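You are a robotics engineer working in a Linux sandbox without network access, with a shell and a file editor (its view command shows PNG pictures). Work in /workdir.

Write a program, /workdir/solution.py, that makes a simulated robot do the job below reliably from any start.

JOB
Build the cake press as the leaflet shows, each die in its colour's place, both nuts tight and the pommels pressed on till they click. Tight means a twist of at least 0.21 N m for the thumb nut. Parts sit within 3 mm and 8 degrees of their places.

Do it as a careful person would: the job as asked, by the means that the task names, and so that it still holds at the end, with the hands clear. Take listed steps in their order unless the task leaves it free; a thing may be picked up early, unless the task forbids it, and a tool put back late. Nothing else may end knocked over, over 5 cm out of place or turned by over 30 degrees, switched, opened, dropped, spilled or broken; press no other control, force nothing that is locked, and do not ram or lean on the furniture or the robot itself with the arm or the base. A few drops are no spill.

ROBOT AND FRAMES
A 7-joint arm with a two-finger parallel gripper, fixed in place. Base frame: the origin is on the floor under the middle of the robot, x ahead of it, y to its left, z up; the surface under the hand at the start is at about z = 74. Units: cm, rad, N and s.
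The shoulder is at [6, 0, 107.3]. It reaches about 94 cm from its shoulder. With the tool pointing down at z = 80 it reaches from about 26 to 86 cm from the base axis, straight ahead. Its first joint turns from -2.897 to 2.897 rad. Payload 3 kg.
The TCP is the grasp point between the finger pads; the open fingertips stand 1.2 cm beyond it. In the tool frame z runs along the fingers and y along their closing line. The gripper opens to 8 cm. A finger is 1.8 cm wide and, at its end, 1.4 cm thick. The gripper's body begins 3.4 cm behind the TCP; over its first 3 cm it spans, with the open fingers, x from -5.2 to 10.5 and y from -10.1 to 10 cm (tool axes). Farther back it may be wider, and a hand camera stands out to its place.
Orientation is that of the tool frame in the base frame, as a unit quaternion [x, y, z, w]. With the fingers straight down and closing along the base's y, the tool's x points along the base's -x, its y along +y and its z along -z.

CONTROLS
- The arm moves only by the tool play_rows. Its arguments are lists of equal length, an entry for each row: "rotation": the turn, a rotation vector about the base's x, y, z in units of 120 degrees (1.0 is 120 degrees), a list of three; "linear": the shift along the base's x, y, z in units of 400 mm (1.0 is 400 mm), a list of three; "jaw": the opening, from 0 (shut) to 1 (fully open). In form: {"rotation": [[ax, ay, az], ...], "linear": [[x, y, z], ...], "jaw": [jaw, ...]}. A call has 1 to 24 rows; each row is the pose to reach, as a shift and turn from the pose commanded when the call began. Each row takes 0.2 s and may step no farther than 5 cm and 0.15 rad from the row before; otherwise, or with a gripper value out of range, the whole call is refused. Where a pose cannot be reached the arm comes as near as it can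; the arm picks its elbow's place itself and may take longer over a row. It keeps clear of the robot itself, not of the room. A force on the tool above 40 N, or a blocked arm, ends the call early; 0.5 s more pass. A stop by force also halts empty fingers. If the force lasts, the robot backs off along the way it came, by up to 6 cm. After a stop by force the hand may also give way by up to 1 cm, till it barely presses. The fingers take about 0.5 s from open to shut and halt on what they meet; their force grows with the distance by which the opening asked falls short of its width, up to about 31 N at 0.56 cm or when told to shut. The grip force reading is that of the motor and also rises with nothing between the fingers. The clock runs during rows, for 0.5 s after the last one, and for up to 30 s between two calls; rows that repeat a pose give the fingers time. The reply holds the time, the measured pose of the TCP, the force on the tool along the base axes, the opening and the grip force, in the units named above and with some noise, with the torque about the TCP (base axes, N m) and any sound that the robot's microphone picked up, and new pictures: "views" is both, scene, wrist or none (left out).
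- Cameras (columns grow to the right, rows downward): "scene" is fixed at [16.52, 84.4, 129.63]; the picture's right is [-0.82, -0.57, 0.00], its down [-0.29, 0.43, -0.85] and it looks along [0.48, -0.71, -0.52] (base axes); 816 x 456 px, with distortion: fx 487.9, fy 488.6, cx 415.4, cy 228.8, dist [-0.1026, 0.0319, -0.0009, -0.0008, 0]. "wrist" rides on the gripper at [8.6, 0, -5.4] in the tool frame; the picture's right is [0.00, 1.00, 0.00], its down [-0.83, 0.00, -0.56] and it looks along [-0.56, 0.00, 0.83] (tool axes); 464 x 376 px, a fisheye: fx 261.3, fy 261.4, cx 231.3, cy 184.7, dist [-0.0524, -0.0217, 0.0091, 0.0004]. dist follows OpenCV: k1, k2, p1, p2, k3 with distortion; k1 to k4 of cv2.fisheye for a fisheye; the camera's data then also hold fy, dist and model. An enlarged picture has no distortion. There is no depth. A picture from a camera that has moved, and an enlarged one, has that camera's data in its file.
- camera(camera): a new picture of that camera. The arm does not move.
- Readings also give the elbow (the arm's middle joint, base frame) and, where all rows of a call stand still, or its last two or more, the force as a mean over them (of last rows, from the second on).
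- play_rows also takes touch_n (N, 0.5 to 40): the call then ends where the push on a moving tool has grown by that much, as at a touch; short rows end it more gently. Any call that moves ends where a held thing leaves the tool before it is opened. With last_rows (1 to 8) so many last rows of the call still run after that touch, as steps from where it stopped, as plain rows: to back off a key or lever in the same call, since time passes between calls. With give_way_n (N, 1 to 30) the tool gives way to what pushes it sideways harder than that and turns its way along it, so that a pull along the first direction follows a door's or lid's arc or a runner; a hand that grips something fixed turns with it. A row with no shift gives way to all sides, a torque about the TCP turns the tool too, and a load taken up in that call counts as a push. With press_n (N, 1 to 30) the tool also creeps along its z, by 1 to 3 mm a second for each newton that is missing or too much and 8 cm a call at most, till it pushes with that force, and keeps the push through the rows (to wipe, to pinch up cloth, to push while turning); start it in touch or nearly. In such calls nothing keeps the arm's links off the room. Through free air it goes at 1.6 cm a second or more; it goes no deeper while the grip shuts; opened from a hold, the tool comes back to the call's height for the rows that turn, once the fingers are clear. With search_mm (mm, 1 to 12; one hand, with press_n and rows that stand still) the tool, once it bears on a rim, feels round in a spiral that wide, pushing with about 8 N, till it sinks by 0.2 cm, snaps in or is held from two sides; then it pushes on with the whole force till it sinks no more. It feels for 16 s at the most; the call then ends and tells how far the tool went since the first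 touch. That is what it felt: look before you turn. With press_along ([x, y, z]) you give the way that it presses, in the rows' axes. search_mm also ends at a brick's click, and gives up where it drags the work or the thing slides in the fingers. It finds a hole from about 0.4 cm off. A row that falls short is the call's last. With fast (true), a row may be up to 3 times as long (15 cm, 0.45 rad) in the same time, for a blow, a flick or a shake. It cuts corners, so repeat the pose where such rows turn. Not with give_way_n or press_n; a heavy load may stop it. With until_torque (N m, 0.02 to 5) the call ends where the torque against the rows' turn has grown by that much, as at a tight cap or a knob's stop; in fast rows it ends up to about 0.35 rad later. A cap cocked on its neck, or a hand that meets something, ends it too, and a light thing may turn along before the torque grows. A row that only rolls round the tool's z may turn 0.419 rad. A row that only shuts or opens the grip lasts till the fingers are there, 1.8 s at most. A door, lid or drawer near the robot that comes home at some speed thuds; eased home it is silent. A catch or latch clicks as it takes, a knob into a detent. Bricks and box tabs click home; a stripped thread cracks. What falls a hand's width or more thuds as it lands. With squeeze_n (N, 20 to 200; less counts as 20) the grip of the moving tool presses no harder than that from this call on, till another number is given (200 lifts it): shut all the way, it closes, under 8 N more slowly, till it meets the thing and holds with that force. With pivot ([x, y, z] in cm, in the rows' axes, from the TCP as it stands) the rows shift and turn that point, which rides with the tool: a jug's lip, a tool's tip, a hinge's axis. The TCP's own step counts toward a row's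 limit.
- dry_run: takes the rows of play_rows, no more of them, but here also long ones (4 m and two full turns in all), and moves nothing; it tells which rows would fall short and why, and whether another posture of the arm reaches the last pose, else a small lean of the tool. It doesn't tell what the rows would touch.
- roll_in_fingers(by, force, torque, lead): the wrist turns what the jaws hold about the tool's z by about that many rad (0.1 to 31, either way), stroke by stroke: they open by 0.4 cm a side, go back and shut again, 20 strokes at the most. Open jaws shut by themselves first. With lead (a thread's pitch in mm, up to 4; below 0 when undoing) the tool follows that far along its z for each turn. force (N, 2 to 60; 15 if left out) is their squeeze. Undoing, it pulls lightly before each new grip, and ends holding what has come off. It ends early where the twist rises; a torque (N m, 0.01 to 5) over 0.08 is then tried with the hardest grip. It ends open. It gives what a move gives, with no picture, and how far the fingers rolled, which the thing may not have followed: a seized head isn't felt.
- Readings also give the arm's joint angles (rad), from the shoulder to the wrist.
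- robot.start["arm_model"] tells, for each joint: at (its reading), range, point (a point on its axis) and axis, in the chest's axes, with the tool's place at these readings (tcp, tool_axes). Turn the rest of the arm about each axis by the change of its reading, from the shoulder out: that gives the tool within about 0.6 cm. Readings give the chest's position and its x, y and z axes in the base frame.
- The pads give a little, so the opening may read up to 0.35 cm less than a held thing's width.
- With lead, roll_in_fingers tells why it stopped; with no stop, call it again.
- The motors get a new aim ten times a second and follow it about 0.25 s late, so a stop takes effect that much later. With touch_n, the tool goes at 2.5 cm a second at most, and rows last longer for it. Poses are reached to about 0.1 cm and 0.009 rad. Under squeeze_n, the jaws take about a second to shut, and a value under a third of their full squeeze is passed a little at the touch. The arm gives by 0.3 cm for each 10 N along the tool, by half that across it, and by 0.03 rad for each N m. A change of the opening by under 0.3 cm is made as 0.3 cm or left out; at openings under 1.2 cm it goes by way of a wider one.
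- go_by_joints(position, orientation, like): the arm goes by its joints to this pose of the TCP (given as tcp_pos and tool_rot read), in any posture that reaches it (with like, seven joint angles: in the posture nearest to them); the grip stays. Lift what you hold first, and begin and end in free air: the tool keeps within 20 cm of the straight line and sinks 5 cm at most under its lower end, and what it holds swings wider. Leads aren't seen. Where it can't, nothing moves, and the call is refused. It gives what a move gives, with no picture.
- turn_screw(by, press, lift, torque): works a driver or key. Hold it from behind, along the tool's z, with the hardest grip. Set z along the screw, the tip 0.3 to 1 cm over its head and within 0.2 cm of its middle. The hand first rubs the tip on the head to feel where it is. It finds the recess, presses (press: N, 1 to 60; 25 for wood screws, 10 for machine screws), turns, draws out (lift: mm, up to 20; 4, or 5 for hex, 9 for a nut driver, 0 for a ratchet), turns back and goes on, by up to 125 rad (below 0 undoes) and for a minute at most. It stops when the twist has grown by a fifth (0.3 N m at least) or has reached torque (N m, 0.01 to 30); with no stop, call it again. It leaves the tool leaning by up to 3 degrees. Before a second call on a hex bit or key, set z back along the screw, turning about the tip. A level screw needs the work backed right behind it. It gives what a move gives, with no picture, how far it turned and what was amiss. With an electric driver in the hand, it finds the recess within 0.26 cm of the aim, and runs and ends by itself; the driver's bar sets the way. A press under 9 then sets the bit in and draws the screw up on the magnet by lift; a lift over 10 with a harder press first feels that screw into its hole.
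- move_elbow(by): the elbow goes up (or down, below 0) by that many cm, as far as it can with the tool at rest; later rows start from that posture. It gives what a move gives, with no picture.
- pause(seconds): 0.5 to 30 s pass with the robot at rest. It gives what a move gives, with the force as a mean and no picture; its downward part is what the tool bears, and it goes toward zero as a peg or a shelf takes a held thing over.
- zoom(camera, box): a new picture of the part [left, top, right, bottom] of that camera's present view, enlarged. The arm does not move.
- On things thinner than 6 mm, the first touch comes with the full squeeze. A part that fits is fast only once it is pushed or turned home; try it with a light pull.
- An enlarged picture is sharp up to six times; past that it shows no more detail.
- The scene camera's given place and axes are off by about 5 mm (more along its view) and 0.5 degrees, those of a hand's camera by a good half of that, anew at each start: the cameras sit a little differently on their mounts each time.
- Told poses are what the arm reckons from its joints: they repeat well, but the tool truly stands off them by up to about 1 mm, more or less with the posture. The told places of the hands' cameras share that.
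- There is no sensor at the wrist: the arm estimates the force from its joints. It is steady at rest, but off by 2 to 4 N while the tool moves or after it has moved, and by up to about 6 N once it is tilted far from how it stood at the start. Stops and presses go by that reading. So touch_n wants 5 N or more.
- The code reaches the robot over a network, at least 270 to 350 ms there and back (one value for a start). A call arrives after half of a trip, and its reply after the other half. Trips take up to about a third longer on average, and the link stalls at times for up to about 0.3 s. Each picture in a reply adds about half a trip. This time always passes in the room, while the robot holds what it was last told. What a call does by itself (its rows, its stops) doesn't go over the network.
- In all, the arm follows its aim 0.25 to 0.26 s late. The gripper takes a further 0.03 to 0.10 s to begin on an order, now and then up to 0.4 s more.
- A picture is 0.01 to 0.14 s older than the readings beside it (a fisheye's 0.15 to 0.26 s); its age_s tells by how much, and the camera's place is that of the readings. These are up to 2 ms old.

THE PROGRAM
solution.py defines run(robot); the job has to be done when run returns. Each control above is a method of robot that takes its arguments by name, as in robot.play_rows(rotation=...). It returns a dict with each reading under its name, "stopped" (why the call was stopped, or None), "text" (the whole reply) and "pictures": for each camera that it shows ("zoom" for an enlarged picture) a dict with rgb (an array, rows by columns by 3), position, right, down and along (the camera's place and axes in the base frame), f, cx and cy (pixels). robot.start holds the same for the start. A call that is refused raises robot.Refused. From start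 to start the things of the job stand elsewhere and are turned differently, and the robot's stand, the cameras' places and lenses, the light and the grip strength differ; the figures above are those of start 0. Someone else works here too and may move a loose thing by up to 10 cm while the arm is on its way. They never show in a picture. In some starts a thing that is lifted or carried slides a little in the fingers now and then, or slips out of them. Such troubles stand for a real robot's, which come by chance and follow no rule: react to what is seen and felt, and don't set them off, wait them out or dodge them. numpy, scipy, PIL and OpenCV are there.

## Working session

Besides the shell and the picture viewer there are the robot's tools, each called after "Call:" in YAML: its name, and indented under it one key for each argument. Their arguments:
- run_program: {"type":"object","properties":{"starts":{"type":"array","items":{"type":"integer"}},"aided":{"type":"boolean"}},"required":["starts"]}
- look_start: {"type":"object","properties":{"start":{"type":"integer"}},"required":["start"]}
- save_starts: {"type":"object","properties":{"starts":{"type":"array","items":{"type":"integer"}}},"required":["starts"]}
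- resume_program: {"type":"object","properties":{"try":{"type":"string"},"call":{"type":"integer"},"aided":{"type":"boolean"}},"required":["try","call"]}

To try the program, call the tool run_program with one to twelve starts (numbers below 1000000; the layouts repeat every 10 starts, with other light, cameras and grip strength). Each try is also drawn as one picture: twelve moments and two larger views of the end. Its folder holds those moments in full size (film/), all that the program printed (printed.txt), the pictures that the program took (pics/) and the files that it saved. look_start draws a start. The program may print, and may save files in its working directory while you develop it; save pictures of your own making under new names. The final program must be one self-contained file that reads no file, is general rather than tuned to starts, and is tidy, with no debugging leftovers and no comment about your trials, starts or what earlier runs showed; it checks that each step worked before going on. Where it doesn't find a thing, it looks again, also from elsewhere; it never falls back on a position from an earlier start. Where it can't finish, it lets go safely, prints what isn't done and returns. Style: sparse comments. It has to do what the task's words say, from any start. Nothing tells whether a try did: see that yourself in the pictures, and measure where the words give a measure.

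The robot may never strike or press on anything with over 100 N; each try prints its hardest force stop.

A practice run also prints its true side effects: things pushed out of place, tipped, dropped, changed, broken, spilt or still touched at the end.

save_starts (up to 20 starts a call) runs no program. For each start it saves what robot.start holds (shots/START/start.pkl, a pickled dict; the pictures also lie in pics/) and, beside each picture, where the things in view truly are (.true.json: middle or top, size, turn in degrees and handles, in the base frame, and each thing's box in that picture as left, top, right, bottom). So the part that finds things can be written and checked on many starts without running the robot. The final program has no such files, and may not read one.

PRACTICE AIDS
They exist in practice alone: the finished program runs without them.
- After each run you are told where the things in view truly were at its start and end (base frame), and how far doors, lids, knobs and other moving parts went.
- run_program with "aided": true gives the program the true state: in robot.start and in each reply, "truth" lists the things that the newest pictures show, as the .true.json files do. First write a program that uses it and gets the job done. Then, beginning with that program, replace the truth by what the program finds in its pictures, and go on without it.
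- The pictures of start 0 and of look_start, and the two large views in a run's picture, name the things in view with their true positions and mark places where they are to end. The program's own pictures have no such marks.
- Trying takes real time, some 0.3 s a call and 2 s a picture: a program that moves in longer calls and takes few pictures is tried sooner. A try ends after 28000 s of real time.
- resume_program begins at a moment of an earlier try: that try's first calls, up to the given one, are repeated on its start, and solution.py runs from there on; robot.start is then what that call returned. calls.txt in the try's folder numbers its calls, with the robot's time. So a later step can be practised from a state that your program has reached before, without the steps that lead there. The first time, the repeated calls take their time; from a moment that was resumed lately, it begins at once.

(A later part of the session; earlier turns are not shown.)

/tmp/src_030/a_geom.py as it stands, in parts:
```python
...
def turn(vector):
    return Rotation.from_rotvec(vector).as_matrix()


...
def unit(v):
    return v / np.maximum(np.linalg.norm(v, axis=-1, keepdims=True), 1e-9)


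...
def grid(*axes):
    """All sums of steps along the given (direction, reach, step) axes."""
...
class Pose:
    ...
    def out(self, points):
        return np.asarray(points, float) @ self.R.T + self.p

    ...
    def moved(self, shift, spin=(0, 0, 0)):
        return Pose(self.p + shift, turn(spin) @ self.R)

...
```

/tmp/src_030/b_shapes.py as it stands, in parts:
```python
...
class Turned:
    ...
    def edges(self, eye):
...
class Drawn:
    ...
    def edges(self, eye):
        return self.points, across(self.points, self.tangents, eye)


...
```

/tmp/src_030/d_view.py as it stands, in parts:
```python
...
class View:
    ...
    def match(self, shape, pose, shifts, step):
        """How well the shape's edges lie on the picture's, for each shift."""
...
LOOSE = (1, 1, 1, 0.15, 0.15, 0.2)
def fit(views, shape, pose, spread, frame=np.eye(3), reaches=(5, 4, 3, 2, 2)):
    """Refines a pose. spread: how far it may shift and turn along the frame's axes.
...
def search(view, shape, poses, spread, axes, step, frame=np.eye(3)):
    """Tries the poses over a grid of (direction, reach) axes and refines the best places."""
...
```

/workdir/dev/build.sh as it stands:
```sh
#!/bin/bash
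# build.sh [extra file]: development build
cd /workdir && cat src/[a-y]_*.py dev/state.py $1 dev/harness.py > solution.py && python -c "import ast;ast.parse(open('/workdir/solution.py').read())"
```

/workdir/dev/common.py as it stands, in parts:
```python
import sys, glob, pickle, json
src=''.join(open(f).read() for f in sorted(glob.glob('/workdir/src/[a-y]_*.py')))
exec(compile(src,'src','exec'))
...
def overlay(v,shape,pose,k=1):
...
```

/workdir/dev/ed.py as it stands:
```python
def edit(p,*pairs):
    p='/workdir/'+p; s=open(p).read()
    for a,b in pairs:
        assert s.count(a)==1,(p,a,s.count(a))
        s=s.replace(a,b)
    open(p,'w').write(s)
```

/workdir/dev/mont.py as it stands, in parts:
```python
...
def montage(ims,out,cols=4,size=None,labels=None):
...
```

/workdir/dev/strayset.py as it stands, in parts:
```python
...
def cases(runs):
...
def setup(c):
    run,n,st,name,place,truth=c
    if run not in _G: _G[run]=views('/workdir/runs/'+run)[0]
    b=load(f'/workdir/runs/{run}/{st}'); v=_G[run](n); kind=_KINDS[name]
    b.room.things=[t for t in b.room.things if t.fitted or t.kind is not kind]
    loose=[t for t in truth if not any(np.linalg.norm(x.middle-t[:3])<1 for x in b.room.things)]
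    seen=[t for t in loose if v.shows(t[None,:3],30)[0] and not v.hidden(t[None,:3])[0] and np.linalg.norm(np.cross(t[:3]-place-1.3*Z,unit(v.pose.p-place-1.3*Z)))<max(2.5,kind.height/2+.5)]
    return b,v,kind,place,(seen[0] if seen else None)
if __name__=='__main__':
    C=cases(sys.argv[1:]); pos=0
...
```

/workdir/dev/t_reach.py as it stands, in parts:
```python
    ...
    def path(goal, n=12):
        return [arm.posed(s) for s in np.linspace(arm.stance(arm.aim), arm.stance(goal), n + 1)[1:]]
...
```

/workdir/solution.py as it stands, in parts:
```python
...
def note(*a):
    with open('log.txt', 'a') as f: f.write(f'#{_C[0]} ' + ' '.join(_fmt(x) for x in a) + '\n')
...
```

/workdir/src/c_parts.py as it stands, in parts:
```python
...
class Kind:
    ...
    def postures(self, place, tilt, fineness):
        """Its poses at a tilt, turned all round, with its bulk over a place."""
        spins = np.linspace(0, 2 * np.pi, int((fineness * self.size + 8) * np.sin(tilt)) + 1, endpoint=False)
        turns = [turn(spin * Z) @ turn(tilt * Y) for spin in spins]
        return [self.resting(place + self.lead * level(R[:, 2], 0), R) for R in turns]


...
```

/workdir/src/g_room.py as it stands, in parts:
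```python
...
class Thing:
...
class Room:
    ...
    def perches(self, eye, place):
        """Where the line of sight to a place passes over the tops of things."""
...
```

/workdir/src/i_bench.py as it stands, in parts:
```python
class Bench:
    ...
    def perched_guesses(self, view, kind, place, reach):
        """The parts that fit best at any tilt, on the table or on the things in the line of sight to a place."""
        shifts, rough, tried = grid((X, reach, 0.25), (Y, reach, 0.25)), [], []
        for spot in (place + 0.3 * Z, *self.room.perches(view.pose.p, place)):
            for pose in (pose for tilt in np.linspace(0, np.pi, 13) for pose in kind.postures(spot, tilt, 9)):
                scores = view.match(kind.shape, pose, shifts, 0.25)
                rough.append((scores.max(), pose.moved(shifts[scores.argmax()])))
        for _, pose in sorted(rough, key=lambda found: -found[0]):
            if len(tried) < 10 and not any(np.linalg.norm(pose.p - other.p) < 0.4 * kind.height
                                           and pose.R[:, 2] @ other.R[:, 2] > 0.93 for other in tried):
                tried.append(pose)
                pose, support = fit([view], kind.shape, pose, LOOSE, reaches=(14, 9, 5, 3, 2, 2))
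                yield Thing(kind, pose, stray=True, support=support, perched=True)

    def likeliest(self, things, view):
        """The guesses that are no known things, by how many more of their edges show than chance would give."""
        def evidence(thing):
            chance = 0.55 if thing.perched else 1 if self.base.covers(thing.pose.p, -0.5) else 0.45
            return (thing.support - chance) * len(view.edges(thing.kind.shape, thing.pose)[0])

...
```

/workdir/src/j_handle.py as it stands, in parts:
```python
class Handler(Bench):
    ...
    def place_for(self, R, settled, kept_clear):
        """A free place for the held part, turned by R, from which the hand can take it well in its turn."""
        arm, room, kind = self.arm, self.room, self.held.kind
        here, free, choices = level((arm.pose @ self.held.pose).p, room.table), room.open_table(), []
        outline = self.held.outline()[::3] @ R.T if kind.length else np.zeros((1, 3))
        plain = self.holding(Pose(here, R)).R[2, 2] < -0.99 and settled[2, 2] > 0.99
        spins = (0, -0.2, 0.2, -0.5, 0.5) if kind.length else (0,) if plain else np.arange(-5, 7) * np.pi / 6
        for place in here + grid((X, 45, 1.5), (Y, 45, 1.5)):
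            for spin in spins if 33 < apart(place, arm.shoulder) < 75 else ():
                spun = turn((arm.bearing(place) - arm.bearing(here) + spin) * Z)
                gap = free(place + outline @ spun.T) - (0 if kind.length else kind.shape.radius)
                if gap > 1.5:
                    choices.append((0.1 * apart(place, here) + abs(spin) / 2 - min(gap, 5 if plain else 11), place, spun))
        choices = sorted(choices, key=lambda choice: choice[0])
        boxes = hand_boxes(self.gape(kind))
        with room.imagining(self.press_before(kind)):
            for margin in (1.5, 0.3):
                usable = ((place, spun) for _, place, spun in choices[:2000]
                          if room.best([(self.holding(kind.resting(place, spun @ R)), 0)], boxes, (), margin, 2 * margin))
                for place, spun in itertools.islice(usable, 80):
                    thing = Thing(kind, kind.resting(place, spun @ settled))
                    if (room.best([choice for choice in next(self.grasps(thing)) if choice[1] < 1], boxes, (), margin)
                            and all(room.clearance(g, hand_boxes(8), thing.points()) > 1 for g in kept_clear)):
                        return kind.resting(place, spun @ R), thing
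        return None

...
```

View /tmp/m0.png

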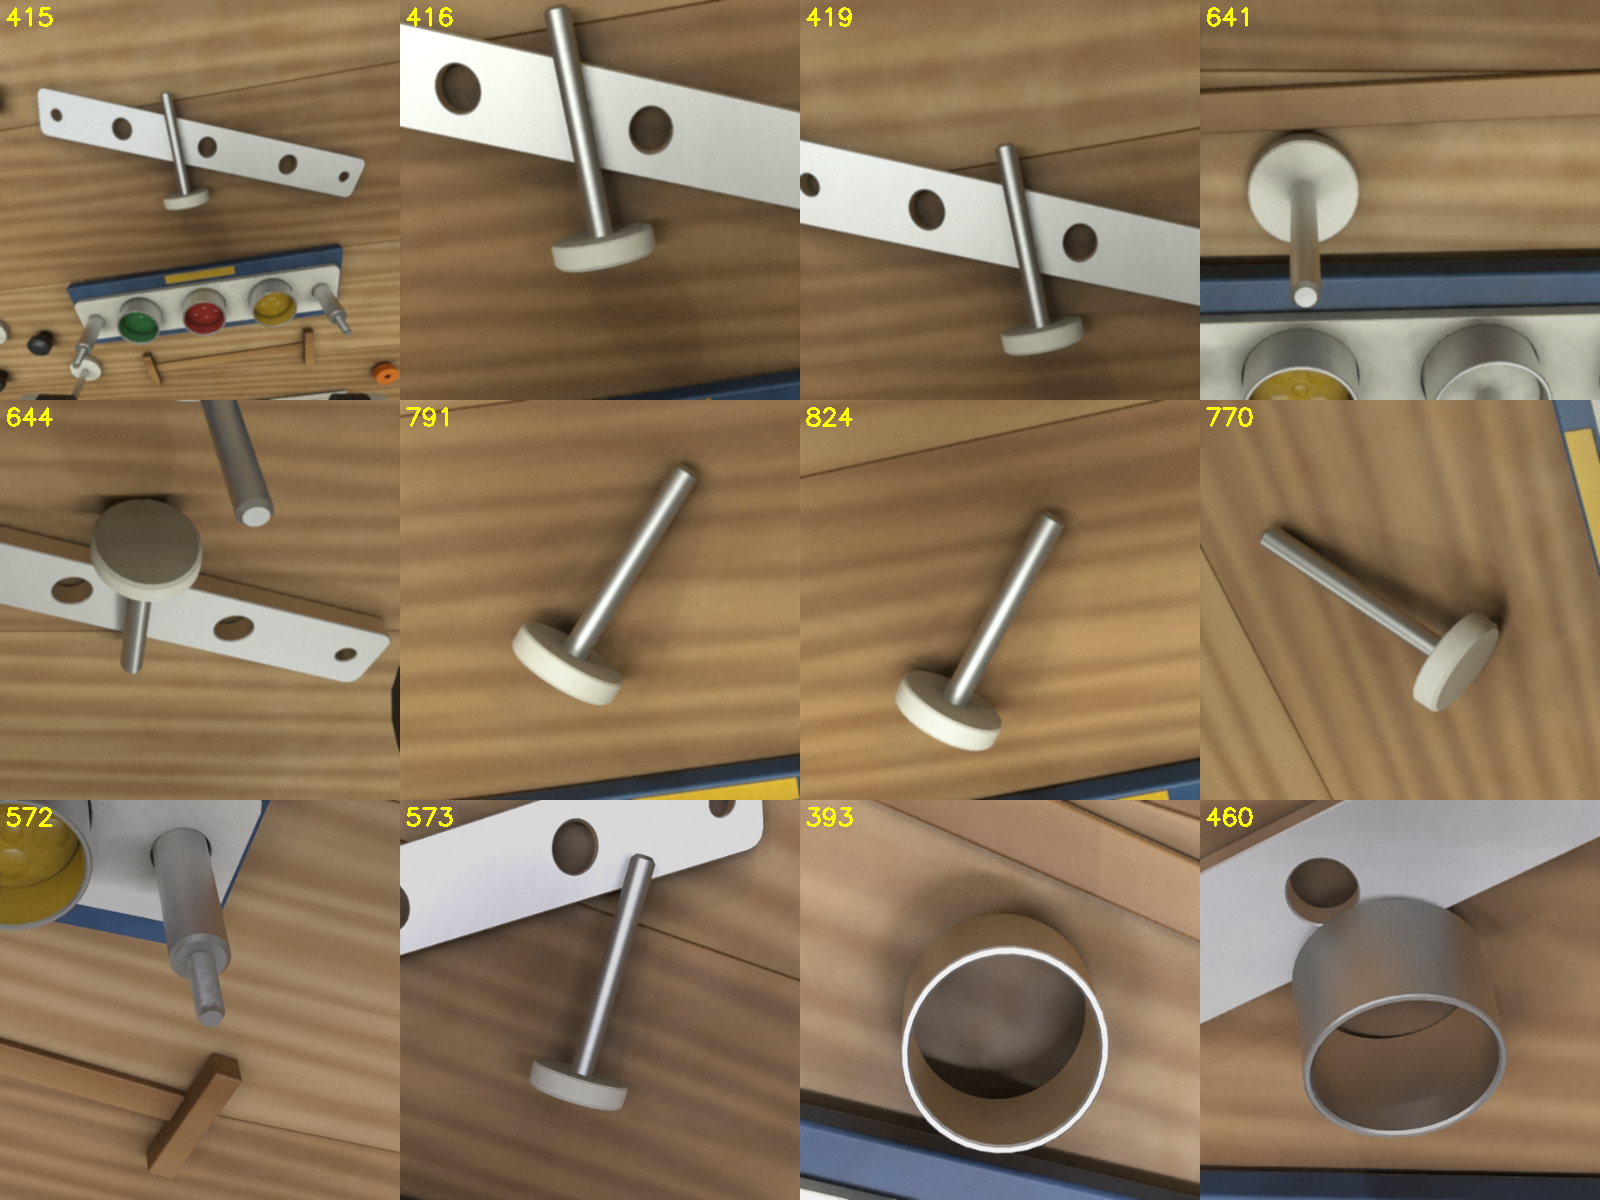

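```bash
cd /workdir; cat > /tmp/exp3.py <<'E'
exec(open('/workdir/dev/strayset.py').read().split('if __name__')[0])
C={(c[0][-2:],c[1]):c for c in cases(['031_start31','031_start37'])}
ims=[]
for key in [('31',416),('31',419),('31',644),('31',791),('31',824),('37',573),('37',715),('31',641)]:
    b,v,kind,place,truth=setup(C[key])
    shifts=grid((X,.3,.1),(Y,.3,.1)); best=None
    ps=[(lambda R:Pose(truth[:3]-4.6*R[:,2],R))(turn(a*Z)@turn(np.radians(truth[3])*Y)) for a in np.radians(np.arange(0,360,2))]
    pose,sup=search(v,kind.shape,ps,LOOSE,[(X,.3),(Y,.3)],.1)
    sc=v.match(kind.shape,pose,np.zeros((1,3)),.25)[0]
    rough=[]; shifts=grid((X,2.3,.25),(Y,2.3,.25))
    for spot in (place+.3*Z,*b.room.perches(v.pose.p,place)):
        for p in (p for t in np.linspace(0,np.pi,13) for p in kind.postures(spot,t,9)):
            s=v.match(kind.shape,p,shifts,.25); rough.append((s.max(),p.moved(shifts[s.argmax()])))
    rough.sort(key=lambda r:-r[0])
    near=[(i,round(r[0],2)) for i,r in enumerate(rough) if r[1].R[:,2]@pose.R[:,2]>.96 and np.linalg.norm(np.cross(r[1].p-pose.p,unit(v.pose.p-pose.p)))<1][:3]
    print(key,'true support',round(sup,2),'score',round(sc,2),'top',[(round(r[0],2),round(np.degrees(r[1].tilt)),len(v.edges(kind.shape,r[1])[0])) for r in rough[:4]],'near',near,'bulk off',(pose.out(2.2*Z)-place)[:2].round(1),len(v.edges(kind.shape,pose)[0]))
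    ims+= [overlay(v,kind.shape,pose),overlay(v,kind.shape,rough[0][1])]
montage(ims,'/tmp/m0.png',4,size=400)
E
python /tmp/exp3.py
```

```text
('31', 416) true support 0.68 score 0.54 top [(0.49, 105, 265), (0.44, 105, 267), (0.42, 90, 319), (0.42, 120, 298)] near [(0, 0.49), (1, 0.44), (2, 0.42)] bulk off [-1.6  0. ] 310
('31', 419) true support 0.66 score 0.54 top [(0.4, 90, 301), (0.4, 105, 301), (0.4, 90, 300), (0.4, 90, 270)] near [] bulk off [6.4 0.3] 318
('31', 644) true support 0.88 score 0.5 top [(0.42, 90, 290), (0.41, 90, 299), (0.39, 105, 275), (0.39, 105, 274)] near [(0, 0.42), (1, 0.41), (2, 0.39)] bulk off [-0.1  2.2] 287
('31', 791) true support 0.52 score 0.49 top [(0.5, 105, 327), (0.5, 135, 301), (0.5, 105, 336), (0.46, 90, 331)] near [(0, 0.5), (2, 0.5), (3, 0.46)] bulk off [ 0.4 -0.4] 336
('31', 824) true support 0.59 score 0.52 top [(0.48, 90, 329), (0.48, 90, 329), (0.47, 120, 320), (0.46, 120, 320)] near [(0, 0.48), (1, 0.48), (4, 0.46)] bulk off [ 1.6 -1.5] 331
('37', 573) true support 0.65 score 0.56 top [(0.46, 105, 302), (0.45, 105, 300), (0.45, 90, 316), (0.41, 120, 299)] near [(0, 0.46), (1, 0.45), (2, 0.45)] bulk off [ 0.2 -0.1] 317
('37', 715) true support 0.78 score 0.54 top [(0.46, 90, 304), (0.44, 90, 323), (0.44, 105, 301), (0.43, 90, 323)] near [(0, 0.46), (2, 0.44), (3, 0.43)] bulk off [-1.   0.6] 304
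('31', 641) true support 0.82 score 0.68 top [(0.53, 60, 245), (0.5, 60, 244), (0.49, 60, 243), (0.46, 60, 244)] near [] bulk off [1.5 3.8] 301
```

View /tmp/m0.png

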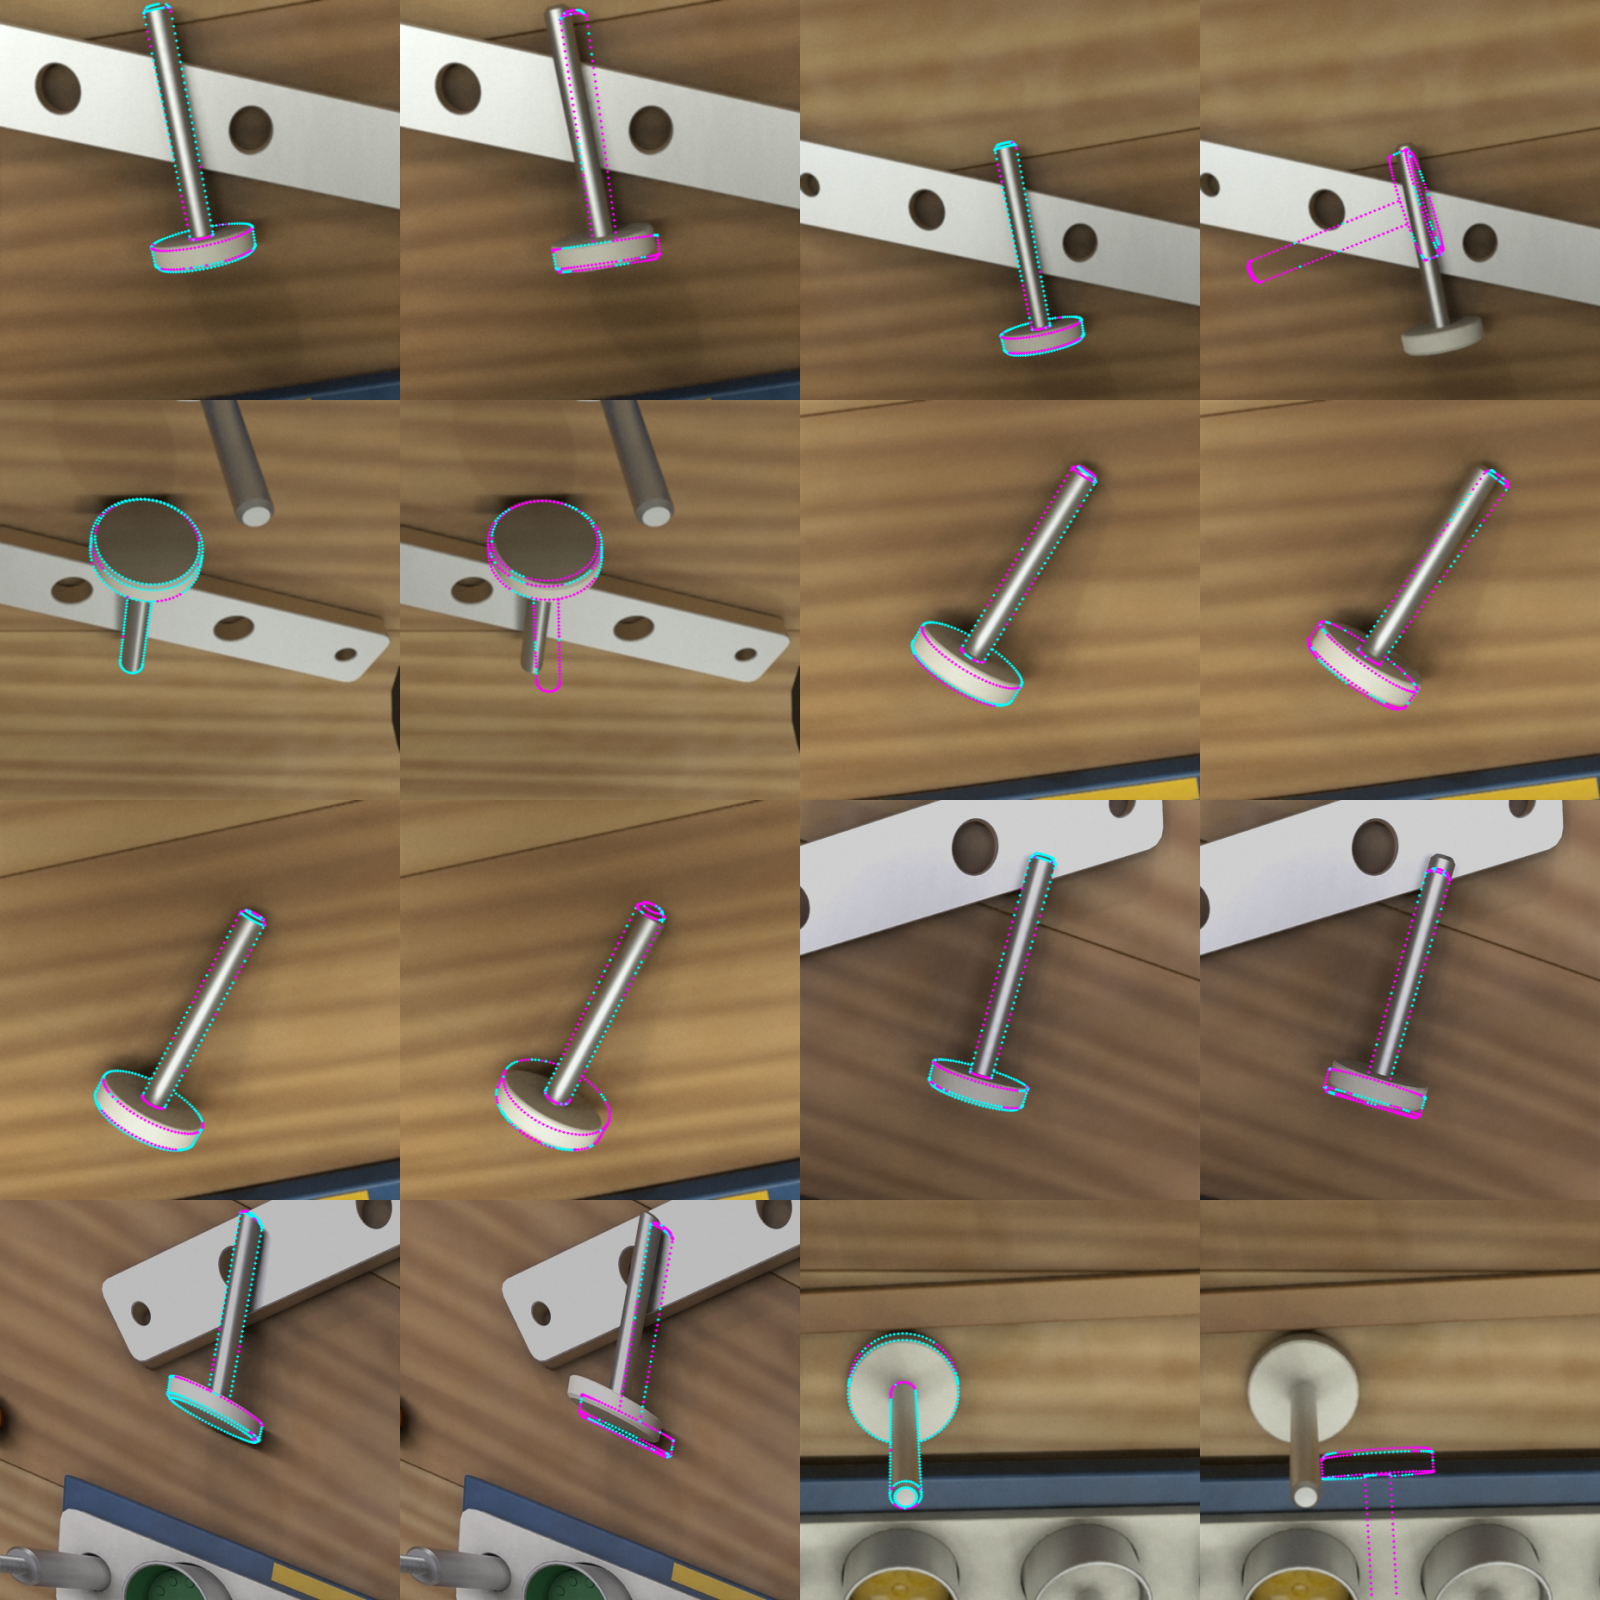

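```bash
cd /workdir; python - <<'E'
import sys; sys.path.insert(0,'/workdir/dev'); from ed import edit
edit('src/i_bench.py',
("""        for _, pose in sorted(rough, key=lambda found: -found[0]):
            if len(tried) < 10 and not any(np.linalg.norm(pose.p - other.p) < 0.4 * kind.height
                                           and pose.R[:, 2] @ other.R[:, 2] > 0.93 for other in tried):
                tried.append(pose)
                pose, support = fit([view], kind.shape, pose, LOOSE, reaches=(14, 9, 5, 3, 2, 2))
                yield Thing(kind, pose, stray=True, support=support, perched=True)
""","""        for _, pose in sorted(rough, key=lambda found: -found[0]):
            if len(tried) < 8 and not any(np.linalg.norm(pose.p - other.p) < 0.4 * kind.height
                                          and pose.R[:, 2] @ other.R[:, 2] > 0.93 for other in tried):
                tried.append(pose)
                near = [pose @ Pose(kind.height / 2 * (Z - turn(tip)[:, 2]), turn(tip))
                        for tip in grid((X, 0.15, 0.05), (Y, 0.15, 0.05))]
                pose, support = max(search(view, kind.shape, near, LOOSE, [(X, 0.4), (Y, 0.4)], 0.1),
                                    fit([view], kind.shape, pose, LOOSE, reaches=(14, 9, 5, 3, 2, 2)),
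                                    key=lambda found: found[1])
                yield Thing(kind, pose, stray=True, support=support, perched=True)
"""),
("chance = 0.55 if thing.perched else","chance = 0.5 if thing.perched else"))
edit('src/j_handle.py',
("if choice[1] < 1], boxes, (), margin)","if choice[1] < 1], boxes, (), margin, 2 * margin)"))
E
time python /tmp/exp2.py 031_start31 031_start36 031_start37
```

```text
first 87 any 87 of 91 time 10.7
  miss 31:419:plu96(-1,0,d4.0) 31:641:plu0(-1,0.63,d4.1) 31:791:plu102(-1,0,d2.1) 37:573:plu95(-1,0,d2.1)
real	8m16.459s
user	16m10.556s
sys	0m2.458s
```

```bash
cd /workdir; cat > dev/final.py <<'E'
import glob,ast,re,collections
s=''.join(open(f).read() for f in sorted(glob.glob('/workdir/src/[a-y]_*.py')))
s=''.join(l for l in s.splitlines(True) if not l.lstrip().startswith('note('))
s=re.sub(r'\n{4,}','\n\n\n',s)
tree=ast.parse(s); open('/workdir/solution.py','w').write(s)
for i,l in enumerate(s.splitlines(),1):
    if len(l)>120: print('long',i,len(l),l.strip()[:70])
words=collections.Counter(re.findall(r'[A-Za-z_]\w*',s))
for n in ast.walk(tree):
    name=n.name if isinstance(n,(ast.FunctionDef,ast.ClassDef)) else n.id if isinstance(n,ast.Name) and isinstance(n.ctx,ast.Store) else None
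    if name and words[name]<2: print('unused',name)
for f in ast.walk(tree):
    if isinstance(f,ast.FunctionDef):
        st={n.id for n in ast.walk(f) if isinstance(n,ast.Name) and isinstance(n.ctx,ast.Store)}|{a.arg for a in f.args.args}
        ld={n.id for n in ast.walk(f) if isinstance(n,ast.Name) and isinstance(n.ctx,ast.Load)}
        if st-ld-{'_','self'}: print('unused local',f.name,st-ld-{'_','self'})
print(len(s.splitlines()),'lines')
E
python dev/final.py; cp -r src /tmp/src_032
```

```text
long 820 124 return np.vstack([thing.points() for thing in self.things if thing not
long 989 121 return self.wide_view(max(hands, key=lambda hand: min(room.sight_gap(h
long 1191 121 if score < 0.52 or any(t.covers(place, 0.3) for t in room.things) or a
long 1210 126 known = [ground.foot(ground.drawn(t.pose.out(kind.face[1] * Z)), kind.
long 1321 125 for lean in (0.6, 0.68, 0.76) for spin in (0, -0.05, 0.05, -0.15, 0.15
long 1470 122 choices.append((0.1 * apart(place, here) + abs(spin) / 2 - min(gap, 5 
long 1476 122 if room.best([(self.holding(kind.resting(place, spun @ R)), 0)], boxes
long 1479 130 if (room.best([choice for choice in next(self.grasps(thing)) if choice
long 1510 124 hands = [grasp.moved(-drag * heading(self.arm.bearing(grasp.p))) for d
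long 1572 121 *(Step(BUSHES, x, bar_top - 1.04, (stem_top, bar_top), FLANGE, STEM_TO
long 1627 127 rim = ball(level(seat.p, base.p[2] + step.entry), min(step.target.radi
long 1636 122 pose, support = search(view, step.target, [target], [play, play, 0.03,
unused run
unused __matmul__
unused local gauge {'miss'}
unused local press_before {'kind'}
unused local park {'room'}
1832 lines
```

Call:
run_program:
  starts: [40,46]

```text
start 40: the program ran to its end; ended at 1364 s after 539 calls; force stops 0; side effects: none; picture: runs/032_start40/film.png
truly, at the start (base frame, cm): press base middle [59.4, 6.4, 79.1], turned -95.0 degrees; bed plate middle [73.3, 0.0, 75.6], turned -87.0 degrees; guide bar middle [48.0, 5.4, 74.5], turned 83.0 degrees; yellow pattern die middle [39.5, 42.5, 74.8], turned 155.0 degrees; forming tube middle [52.6, 36.4, 75.7], turned -101.0 degrees; plunger middle [65.3, -23.6, 78.6], turned 165.0 degrees; guide bush middle [55.3, -27.7, 74.9], turned -119.0 degrees; red pattern die middle [79.7, 43.9, 74.8], turned 19.0 degrees; forming tube middle [63.1, 30.3, 75.7], turned 12.0 degrees; plunger middle [59.8, -15.5, 78.6], turned 20.0 degrees; guide bush middle [80.3, -11.4, 74.9], turned -107.0 degrees; green pattern die middle [33.5, 16.7, 74.8], turned -57.0 degrees; forming tube middle [62.5, 39.7, 75.7], turned 26.0 degrees; plunger middle [48.2, -33.9, 78.6], turned 166.0 degrees; guide bush middle [50.7, -16.2, 74.9], turned -150.0 degrees; black pommel middle [76.6, -25.6, 75.4], turned -15.0 degrees
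truly, at the end (base frame, cm): press base middle [59.4, 6.5, 79.1], turned -95.0 degrees; bed plate middle [59.3, 6.4, 76.0], turned -95.0 degrees; guide bar middle [59.4, 6.5, 82.3], turned 85.0 degrees; forming tube middle [60.0, 14.2, 77.3], turned -107.0 degrees; plunger middle [60.0, 14.2, 81.8], turned -156.0 degrees; guide bush middle [58.7, -1.3, 82.7], turned -77.0 degrees; forming tube middle [59.3, 6.4, 77.3], turned -9.0 degrees; plunger middle [59.4, 6.4, 81.9], turned 65.0 degrees; guide bush middle [60.0, 14.3, 82.7], turned -72.0 degrees; forming tube middle [58.7, -1.3, 77.3], turned 26.0 degrees; plunger middle [58.7, -1.3, 81.8], turned -152.0 degrees; guide bush middle [59.4, 6.4, 82.7], turned -114.0 degrees; black pommel middle [59.5, 6.4, 86.7], turned 14.0 degrees; black pommel middle [60.0, 14.2, 86.6], turned 85.0 degrees; black pommel middle [58.7, -1.3, 86.6], turned -173.0 degrees; thumb nut middle [58.2, -7.0, 83.6], turned -105.0 degrees
Try 1: the pommel is no longer where it was seen.
The press is built.

start 46: the program ran to its end; ended at 1524 s after 612 calls; force stops 1, the hardest at 40 N; side effects: none; picture: runs/032_start46/film.png
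truly, at the start (base frame, cm): press base middle [40.9, -48.0, 79.1], turned -135.0 degrees; bed plate middle [48.2, -55.2, 75.6], turned -138.0 degrees; guide bar middle [33.0, -39.4, 74.5], turned -133.0 degrees; yellow pattern die middle [52.3, -26.9, 74.8], turned -169.0 degrees; forming tube middle [81.5, -43.7, 75.7], turned 123.0 degrees; plunger middle [27.3, -71.2, 78.6], turned -147.0 degrees; guide bush middle [16.2, -67.3, 74.9], turned -177.0 degrees; red pattern die middle [33.7, -26.5, 74.8], turned -122.0 degrees; forming tube middle [56.2, -15.4, 75.7], turned -168.0 degrees; plunger middle [16.4, -77.1, 78.6], turned -128.0 degrees; guide bush middle [12.8, -34.8, 74.9], turned -151.0 degrees; green pattern die middle [67.3, -38.0, 74.8], turned 83.0 degrees; forming tube middle [35.5, -16.1, 75.7], turned 150.0 degrees; plunger middle [22.6, -64.2, 78.6], turned -167.0 degrees; guide bush middle [11.1, -54.2, 74.9], turned 155.0 degrees; black pommel middle [30.8, -84.4, 75.4], turned 32.0 degrees
truly, at the end (base frame, cm): press base middle [40.9, -48.0, 79.1], turned -135.0 degrees; bed plate middle [40.9, -47.9, 76.0], turned 45.0 degrees; guide bar middle [40.9, -48.0, 82.3], turned -135.0 degrees; forming tube middle [35.3, -53.4, 77.3], turned 88.0 degrees; plunger middle [46.4, -42.4, 81.8], turned -115.0 degrees; guide bush middle [35.4, -53.4, 82.7], turned -120.0 degrees; forming tube middle [46.4, -42.4, 77.3], turned 98.0 degrees; plunger middle [35.4, -53.4, 81.8], turned -76.0 degrees; guide bush middle [46.4, -42.4, 82.7], turned -94.0 degrees; forming tube middle [41.0, -48.0, 77.3], turned 126.0 degrees; plunger middle [41.0, -48.0, 81.8], turned -138.0 degrees; guide bush middle [41.0, -47.9, 82.7], turned -121.0 degrees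; black pommel middle [41.0, -48.0, 86.7], turned 62.0 degrees; black pommel middle [35.4, -53.4, 86.6], turned 127.0 degrees; black pommel middle [46.4, -42.4, 86.6], turned -20.0 degrees; thumb nut middle [31.4, -57.5, 83.6], turned -122.0 degrees
The press is built.
```

```bash
cd /workdir; cp solution.py /tmp/safe_032.py; dev/build.sh dev/t_torture.py
```

```text
(no output)
```

Call:
run_program:
  starts: [33,35,36,37,38]
  aided: true

```text
start 33: the program ran to its end; ended at 1560 s after 554 calls; force stops 1, the hardest at 40 N; side effects: none; picture: runs/033_start33/film.png
truly, at the start (base frame, cm): press base middle [55.9, 7.7, 79.1], turned 13.0 degrees; bed plate middle [81.3, 5.5, 75.6], turned -96.0 degrees; guide bar middle [52.0, -21.5, 74.5], turned -174.0 degrees; yellow pattern die middle [62.8, 33.9, 74.8], turned -13.0 degrees; forming tube middle [62.5, 22.6, 75.7], turned 51.0 degrees; plunger middle [87.0, -16.9, 78.6], turned -44.0 degrees; guide bush middle [70.6, -5.4, 74.9], turned 130.0 degrees; red pattern die middle [77.7, 34.2, 74.8], turned 122.0 degrees; forming tube middle [51.1, 30.3, 75.7], turned -109.0 degrees; plunger middle [91.1, -25.8, 78.6], turned 8.0 degrees; guide bush middle [72.5, -24.5, 74.9], turned -38.0 degrees; green pattern die middle [70.7, 23.4, 74.8], turned 90.0 degrees; forming tube middle [70.8, 43.4, 75.7], turned -155.0 degrees; plunger middle [78.1, -17.4, 78.6], turned -108.0 degrees; guide bush middle [71.4, -40.8, 74.9], turned 127.0 degrees; black pommel middle [59.2, -11.3, 75.4], turned -13.0 degrees
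truly, at the end (base frame, cm): press base middle [55.8, 7.7, 79.1], turned 13.0 degrees; bed plate middle [55.9, 7.7, 76.0], turned -167.0 degrees; guide bar middle [52.0, -21.5, 74.5], turned -174.0 degrees; yellow pattern die middle [48.1, 5.9, 76.4], turned -51.0 degrees; forming tube middle [62.5, 22.6, 75.7], turned 51.0 degrees; plunger middle [87.0, -16.9, 78.6], turned -44.0 degrees; guide bush middle [70.6, -5.4, 74.9], turned 130.0 degrees; red pattern die middle [55.7, 7.7, 76.4], turned 60.0 degrees; forming tube middle [51.1, 30.3, 75.7], turned -109.0 degrees; plunger middle [91.1, -25.8, 78.6], turned 8.0 degrees; guide bush middle [72.5, -24.5, 74.9], turned -38.0 degrees; green pattern die middle [62.1, -2.8, 74.8], turned 156.0 degrees; forming tube middle [70.8, 43.4, 75.7], turned -155.0 degrees; plunger middle [78.1, -17.4, 78.6], turned -108.0 degrees; guide bush middle [71.4, -40.8, 74.9], turned 127.0 degrees; black pommel middle [59.2, -11.3, 75.4], turned -13.0 degrees
Try 1: the part slipped out of the fingers.
Try 2: the part slipped out of the fingers.
Try 1: the part slipped out of the fingers.
Try 1: the part slipped out of the fingers.
Try 2: the green die did not go onto its seat.
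Try 3: the green die did not go onto its seat.
Try 4: the green die did not go onto its seat.
Try 5: the part slipped out of the fingers.
Try 6: the green die did not go onto its seat.
Try 7: the green die did not go onto its seat.
Try 8: the green die has slid in the fingers.
Try 9: the green die did not go onto its seat.
Stopped, as 9 tries failed. Not fitted: green die, tube, tube, tube, plunger, plunger, plunger, guide bar, bush, bush, bush, thumb nut, thumb nut, pommel, pommel, pommel.

start 35: the program crashed; ended at 2581 s after 1056 calls; force stops 0; side effects: none; picture: runs/033_start35/film.png
truly, at the start (base frame, cm): press base middle [63.3, 3.6, 79.1], turned -91.0 degrees; bed plate middle [73.9, 5.8, 75.6], turned -91.0 degrees; guide bar middle [52.8, 6.1, 74.5], turned -86.0 degrees; yellow pattern die middle [72.0, 34.9, 74.8], turned 21.0 degrees; forming tube middle [44.7, 46.4, 75.7], turned -168.0 degrees; plunger middle [47.2, -37.3, 78.6], turned 90.0 degrees; guide bush middle [55.1, -21.7, 74.9], turned -98.0 degrees; red pattern die middle [52.3, 37.0, 74.8], turned -11.0 degrees; forming tube middle [59.0, 27.0, 75.7], turned 84.0 degrees; plunger middle [52.9, -14.5, 78.6], turned -171.0 degrees; guide bush middle [62.3, -20.3, 74.9], turned -127.0 degrees; green pattern die middle [67.8, 44.2, 74.8], turned -127.0 degrees; forming tube middle [73.5, 26.2, 75.7], turned 7.0 degrees; plunger middle [68.6, -19.4, 78.6], turned 94.0 degrees; guide bush middle [64.9, -43.6, 74.9], turned -86.0 degrees; black pommel middle [48.6, -31.0, 75.4], turned 66.0 degrees
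truly, at the end (base frame, cm): press base middle [63.3, 3.6, 79.1], turned -91.0 degrees; bed plate middle [63.2, 3.6, 76.0], turned -92.0 degrees; guide bar middle [63.4, 3.6, 82.3], turned -91.0 degrees; forming tube middle [63.0, -4.2, 77.3], turned 43.0 degrees; plunger middle [63.0, -4.3, 81.9], turned 66.0 degrees; guide bush middle [53.0, 1.9, 74.9], turned -60.0 degrees; forming tube middle [63.1, 3.5, 77.3], turned 55.0 degrees; plunger middle [63.4, 3.6, 82.0], turned 126.0 degrees; guide bush middle [63.4, 3.6, 82.8], turned -153.0 degrees; forming tube middle [63.4, 11.4, 77.3], turned -147.0 degrees; plunger middle [63.4, 11.4, 81.8], turned 83.0 degrees; guide bush middle [64.9, -43.6, 74.9], turned -86.0 degrees; black pommel middle [48.6, -31.0, 75.4], turned 66.0 degrees; black pommel middle [71.6, -27.9, 75.4], turned -71.0 degrees; black pommel middle [75.2, -18.9, 75.4], turned -83.0 degrees; thumb nut middle [46.5, 9.0, 74.8], turned 110.0 degrees
in <module>
  File "solution.py", line 1967, in run
    try: _run(_Spy(robot))
         ~~~~^^^^^^^^^^^^^
  File "solution.py", line 1925, in run
    _plan(robot); _run0(robot)
                  ~~~~~^^^^^^^
  File "solution.py", line 1854, in run
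    builder.build()
    ~~~~~~~~~~~~~^^
  File "solution.py", line 1833, in build
    self.persist(self.fit_part, self.steps[0])
    ~~~~~~~~~~~~^^^^^^^^^^^^^^^^^^^^^^^^^^^^^^
  File "solution.py", line 1820, in persist
    return action(step) if step else action()
           ~~~~~~^^^^^^
  File "solution.py", line 1783, in fit_part
    self.fetch(step.kind)
    ~~~~~~~~~~^^^^^^^^^^^
  File "solution.py", line 1555, in fetch
    self.take(min(self.room.loose(kind), key=lambda t: (
    ~~~~~~~~~^^^^^^^^^^^^^^^^^^^^^^^^^^^^^^^^^^^^^^^^^^^
        not t.stray, not self.grasp_for(t), apart(t.middle, self.base.pose.p))))
        ^^^^^^^^^^^^^^^^^^^^^^^^^^^^^^^^^^^^^^^^^^^^^^^^^^^^^^^^^^^^^^^^^^^^^^^^
  File "solution.py", line 1538, in take
    thing = self.refind(thing)
  File "solution.py", line 1257, in refind
    self.take_stock(ground)
    ~~~~~~~~~~~~~~~^^^^^^^^
  File "solution.py", line 1197, in take_stock
    room.enter(self.inspect([thing.kind], thing.pose.p))
               ~~~~~~~~~~~~^^^^^^^^^^^^^^^^^^^^^^^^^^^^
  File "solution.py", line 1159, in inspect
    things = things and self.cross_check(view, things)
                        ~~~~~~~~~~~~~~~~^^^^^^^^^^^^^^
  File "solution.py", line 1132, in cross_check
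    hand = max(hands, key=lambda h: (arm.reaches(h, 1), min(room.sight_gap(h.out(self.eye.in_tool.p), middle), 3),
                                     -apart(h.out(-6 * X), middle)))
  File "solution.py", line 1132, in <lambda>
    hand = max(hands, key=lambda h: (arm.reaches(h, 1), min(room.sight_gap(h.out(self.eye.in_tool.p), middle), 3),
                                                            ~~~~~~~~~~~~~~^^^^^^^^^^^^^^^^^^^^^^^^^^^^^^^^^^^
  File "solution.py", line 812, in sight_gap
    return np.linalg.norm(np.cross(points[points[:, 2] > 3], way), axis=1).min()
           ~~~~~~~~~~~~~~~~~~~~~~~~~~~~~~~~~~~~~~~~~~~~~~~~~~~~~~~~~~~~~~~~~~~^^
    return umr_minimum(a, axis, None, out, keepdims, initial, where)
ValueError: zero-size array to reduction operation minimum which has no identity

start 36: the program ran to its end; ended at 914 s after 400 calls; force stops 5, the hardest at 56 N; side effects: none; picture: runs/033_start36/film.png
truly, at the start (base frame, cm): press base middle [40.9, -48.0, 79.1], turned -135.0 degrees; bed plate middle [48.2, -55.2, 75.6], turned -138.0 degrees; guide bar middle [33.0, -39.4, 74.5], turned -133.0 degrees; yellow pattern die middle [52.3, -26.9, 74.8], turned -169.0 degrees; forming tube middle [81.5, -43.7, 75.7], turned 123.0 degrees; plunger middle [27.3, -71.2, 78.6], turned -147.0 degrees; guide bush middle [16.2, -67.3, 74.9], turned -177.0 degrees; red pattern die middle [33.7, -26.5, 74.8], turned -122.0 degrees; forming tube middle [56.2, -15.4, 75.7], turned -168.0 degrees; plunger middle [16.4, -77.1, 78.6], turned -128.0 degrees; guide bush middle [12.8, -34.8, 74.9], turned -151.0 degrees; green pattern die middle [67.3, -38.0, 74.8], turned 83.0 degrees; forming tube middle [35.5, -16.1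, 75.7], turned 150.0 degrees; plunger middle [22.6, -64.2, 78.6], turned -167.0 degrees; guide bush middle [11.1, -54.2, 74.9], turned 155.0 degrees; black pommel middle [30.8, -84.4, 75.4], turned 32.0 degrees
truly, at the end (base frame, cm): press base middle [40.9, -48.0, 79.1], turned -135.0 degrees; bed plate middle [36.6, -44.0, 75.5], turned -135.0 degrees; guide bar middle [29.9, -39.4, 74.5], turned -148.0 degrees; yellow pattern die middle [52.3, -26.9, 74.8], turned -169.0 degrees; forming tube middle [81.5, -43.7, 75.7], turned 123.0 degrees; plunger middle [36.4, -68.2, 78.6], turned -139.0 degrees; guide bush middle [16.2, -67.3, 74.9], turned -177.0 degrees; red pattern die middle [33.7, -26.5, 74.8], turned -122.0 degrees; forming tube middle [56.2, -15.4, 75.7], turned -168.0 degrees; plunger middle [11.9, -74.1, 78.6], turned -130.0 degrees; guide bush middle [12.8, -34.8, 74.9], turned -151.0 degrees; green pattern die middle [67.3, -38.0, 74.8], turned 83.0 degrees; forming tube middle [35.5, -16.1, 75.7], turned 150.0 degrees; plunger middle [9.1, -46.2, 78.6], turned -178.0 degrees; guide bush middle [11.1, -54.2, 74.9], turned 155.0 degrees; black pommel middle [26.1, -71.8, 75.4], turned 36.0 degrees
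Try 1: the part slipped out of the fingers.
Try 2: the bed plate is no longer where it was seen.
Try 3: the bed plate is no longer where it was seen.
Try 4: the bed plate is no longer where it was seen.
Try 5: the bed plate is no longer where it was seen.
Try 6: the bed plate is no longer where it was seen.
Try 7: the bed plate is no longer where it was seen.
Try 8: the bed plate is no longer where it was seen.
Try 9: no bed plate was found.
Stopped, as 9 tries failed. Not fitted: bed plate, red die, yellow die, green die, tube, tube, tube, plunger, plunger, plunger, guide bar, bush, bush, bush, thumb nut, thumb nut, pommel, pommel, pommel.

start 37: the program ran to its end; ended at 753 s after 413 calls; force stops 0; side effects: none; picture: runs/033_start37/film.png
truly, at the start (base frame, cm): press base middle [67.3, 9.3, 79.1], turned -88.0 degrees; bed plate middle [79.4, 17.3, 75.6], turned -96.0 degrees; guide bar middle [50.3, 7.6, 74.5], turned 121.0 degrees; yellow pattern die middle [51.9, 44.8, 74.8], turned -170.0 degrees; forming tube middle [48.5, 27.7, 75.7], turned -87.0 degrees; plunger middle [55.4, -14.2, 78.6], turned 4.0 degrees; guide bush middle [62.2, -11.9, 74.9], turned -176.0 degrees; red pattern die middle [78.4, 39.3, 74.8], turned -163.0 degrees; forming tube middle [41.5, 43.5, 75.7], turned 143.0 degrees; plunger middle [77.2, -10.9, 78.6], turned 44.0 degrees; guide bush middle [48.2, -21.7, 74.9], turned -54.0 degrees; green pattern die middle [59.9, 54.3, 74.8], turned 174.0 degrees; forming tube middle [69.7, 37.4, 75.7], turned 176.0 degrees; plunger middle [70.2, -20.8, 78.6], turned -102.0 degrees; guide bush middle [57.8, -24.2, 74.9], turned 68.0 degrees; black pommel middle [71.9, -28.6, 75.4], turned -39.0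 degrees
truly, at the end (base frame, cm): press base middle [67.3, 9.3, 79.1], turned -88.0 degrees; bed plate middle [67.4, 9.3, 76.0], turned 92.0 degrees; guide bar middle [50.3, 7.6, 74.5], turned 121.0 degrees; yellow pattern die middle [67.1, 17.1, 76.4], turned 12.0 degrees; forming tube middle [67.4, 9.4, 77.3], turned -114.0 degrees; plunger middle [55.4, -14.2, 78.6], turned 4.0 degrees; guide bush middle [62.2, -11.9, 74.9], turned -176.0 degrees; red pattern die middle [67.4, 9.3, 76.4], turned 172.0 degrees; forming tube middle [41.5, 43.5, 75.7], turned 143.0 degrees; plunger middle [77.2, -10.9, 78.6], turned 44.0 degrees; guide bush middle [48.2, -21.7, 74.9], turned -54.0 degrees; green pattern die middle [67.7, 1.5, 76.4], turned -145.0 degrees; forming tube middle [83.7, 26.0, 76.5], turned -89.0 degrees; plunger middle [70.2, -20.8, 78.6], turned -102.0 degrees; guide bush middle [57.8, -24.2, 74.9], turned 68.0 degrees; black pommel middle [71.9, -28.6, 75.4], turned -39.0 degrees
Try 1: the part slipped out of the fingers.
Try 2: the bed plate was not seen on its seat.
Try 3: the part slipped out of the fingers.
Try 1: the part slipped out of the fingers.
Try 1: the part slipped out of the fingers.
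Try 1: the part slipped out of the fingers.
Try 2: the green die was not seen on its seat.
Try 1: the part slipped out of the fingers.
Try 1: the part slipped out of the fingers.
Try 2: the tube was not seen on its seat.
Try 3: the hand cannot get at the tube.
Try 4: the hand cannot get at the tube.
Try 5: the hand cannot get at the tube.
Try 6: the hand cannot get at the tube.
Try 7: the hand cannot get at the tube.
Try 8: the hand cannot get at the tube.
Try 9: the hand cannot get at the tube.
Stopped, as 9 tries failed. Not fitted: tube, tube, plunger, plunger, plunger, guide bar, bush, bush, bush, thumb nut, thumb nut, pommel, pommel, pommel.

start 38: the program ran to its end; ended at 1219 s after 600 calls; force stops 0; side effects: none; picture: runs/033_start38/film.png
truly, at the start (base frame, cm): press base middle [62.7, 12.2, 79.1], turned -89.0 degrees; bed plate middle [77.5, 11.2, 75.6], turned -99.0 degrees; guide bar middle [53.5, 10.0, 74.5], turned -90.0 degrees; yellow pattern die middle [44.6, 0.3, 74.8], turned -146.0 degrees; forming tube middle [44.0, 49.3, 75.7], turned 75.0 degrees; plunger middle [74.0, -14.6, 78.6], turned 90.0 degrees; guide bush middle [80.2, -9.8, 74.9], turned 115.0 degrees; red pattern die middle [59.4, 52.7, 74.8], turned 127.0 degrees; forming tube middle [81.5, 37.4, 75.7], turned 29.0 degrees; plunger middle [46.4, -9.9, 78.6], turned 70.0 degrees; guide bush middle [75.6, -32.2, 74.9], turned -138.0 degrees; green pattern die middle [43.2, 34.6, 74.8], turned 77.0 degrees; forming tube middle [67.4, 43.5, 75.7], turned 43.0 degrees; plunger middle [65.4, -17.5, 78.6], turned -111.0 degrees; guide bush middle [67.8, -27.0, 74.9], turned 142.0 degrees; black pommel middle [41.7, -19.8, 75.4], turned 156.0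 degrees
truly, at the end (base frame, cm): press base middle [62.7, 12.2, 79.1], turned -89.0 degrees; bed plate middle [62.6, 12.2, 76.0], turned -89.0 degrees; guide bar middle [41.5, 17.5, 74.5], turned -47.0 degrees; forming tube middle [62.5, 20.0, 77.3], turned -43.0 degrees; plunger middle [62.5, 20.0, 81.9], turned -159.0 degrees; guide bush middle [80.2, -9.8, 74.9], turned 115.0 degrees; forming tube middle [62.8, 4.3, 77.3], turned 49.0 degrees; plunger middle [62.6, 12.2, 81.9], turned 151.0 degrees; guide bush middle [75.6, -32.2, 74.9], turned -138.0 degrees; green pattern die middle [62.7, 4.4, 76.4], turned 161.0 degrees; forming tube middle [62.6, 12.2, 77.3], turned 25.0 degrees; plunger middle [59.2, 1.0, 77.4], turned -9.0 degrees; guide bush middle [67.8, -27.0, 74.9], turned 142.0 degrees; black pommel middle [41.7, -19.8, 75.4], turned 156.0 degrees; black pommel middle [58.1, -28.6, 75.4], turned -140.0 degrees; black pommel middle [77.7, -24.4, 75.4], turned -8.0 degrees
Try 1: the part slipped out of the fingers.
Try 1: the part slipped out of the fingers.
Try 2: the yellow die was not seen on its seat.
Try 1: the part slipped out of the fingers.
Try 1: the part slipped out of the fingers.
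Try 1: the part slipped out of the fingers.
Try 1: the part slipped out of the fingers.
Try 2: the part slipped out of the fingers.
Try 1: the part slipped out of the fingers.
Try 2: the part slipped out of the fingers.
Try 3: the part slipped out of the fingers.
Try 1: the part slipped out of the fingers.
Try 2: the plunger was not seen on its seat.
Try 3: the hand cannot get at the plunger.
Try 4: the hand cannot get at the plunger.
Try 5: the hand cannot get at the plunger.
Try 6: the hand cannot get at the plunger.
Try 7: the hand cannot get at the plunger.
Try 8: the hand cannot get at the plunger.
Try 9: the hand cannot get at the plunger.
Stopped, as 9 tries failed. Not fitted: plunger, guide bar, bush, bush, bush, thumb nut, thumb nut, pommel, pommel, pommel.
```

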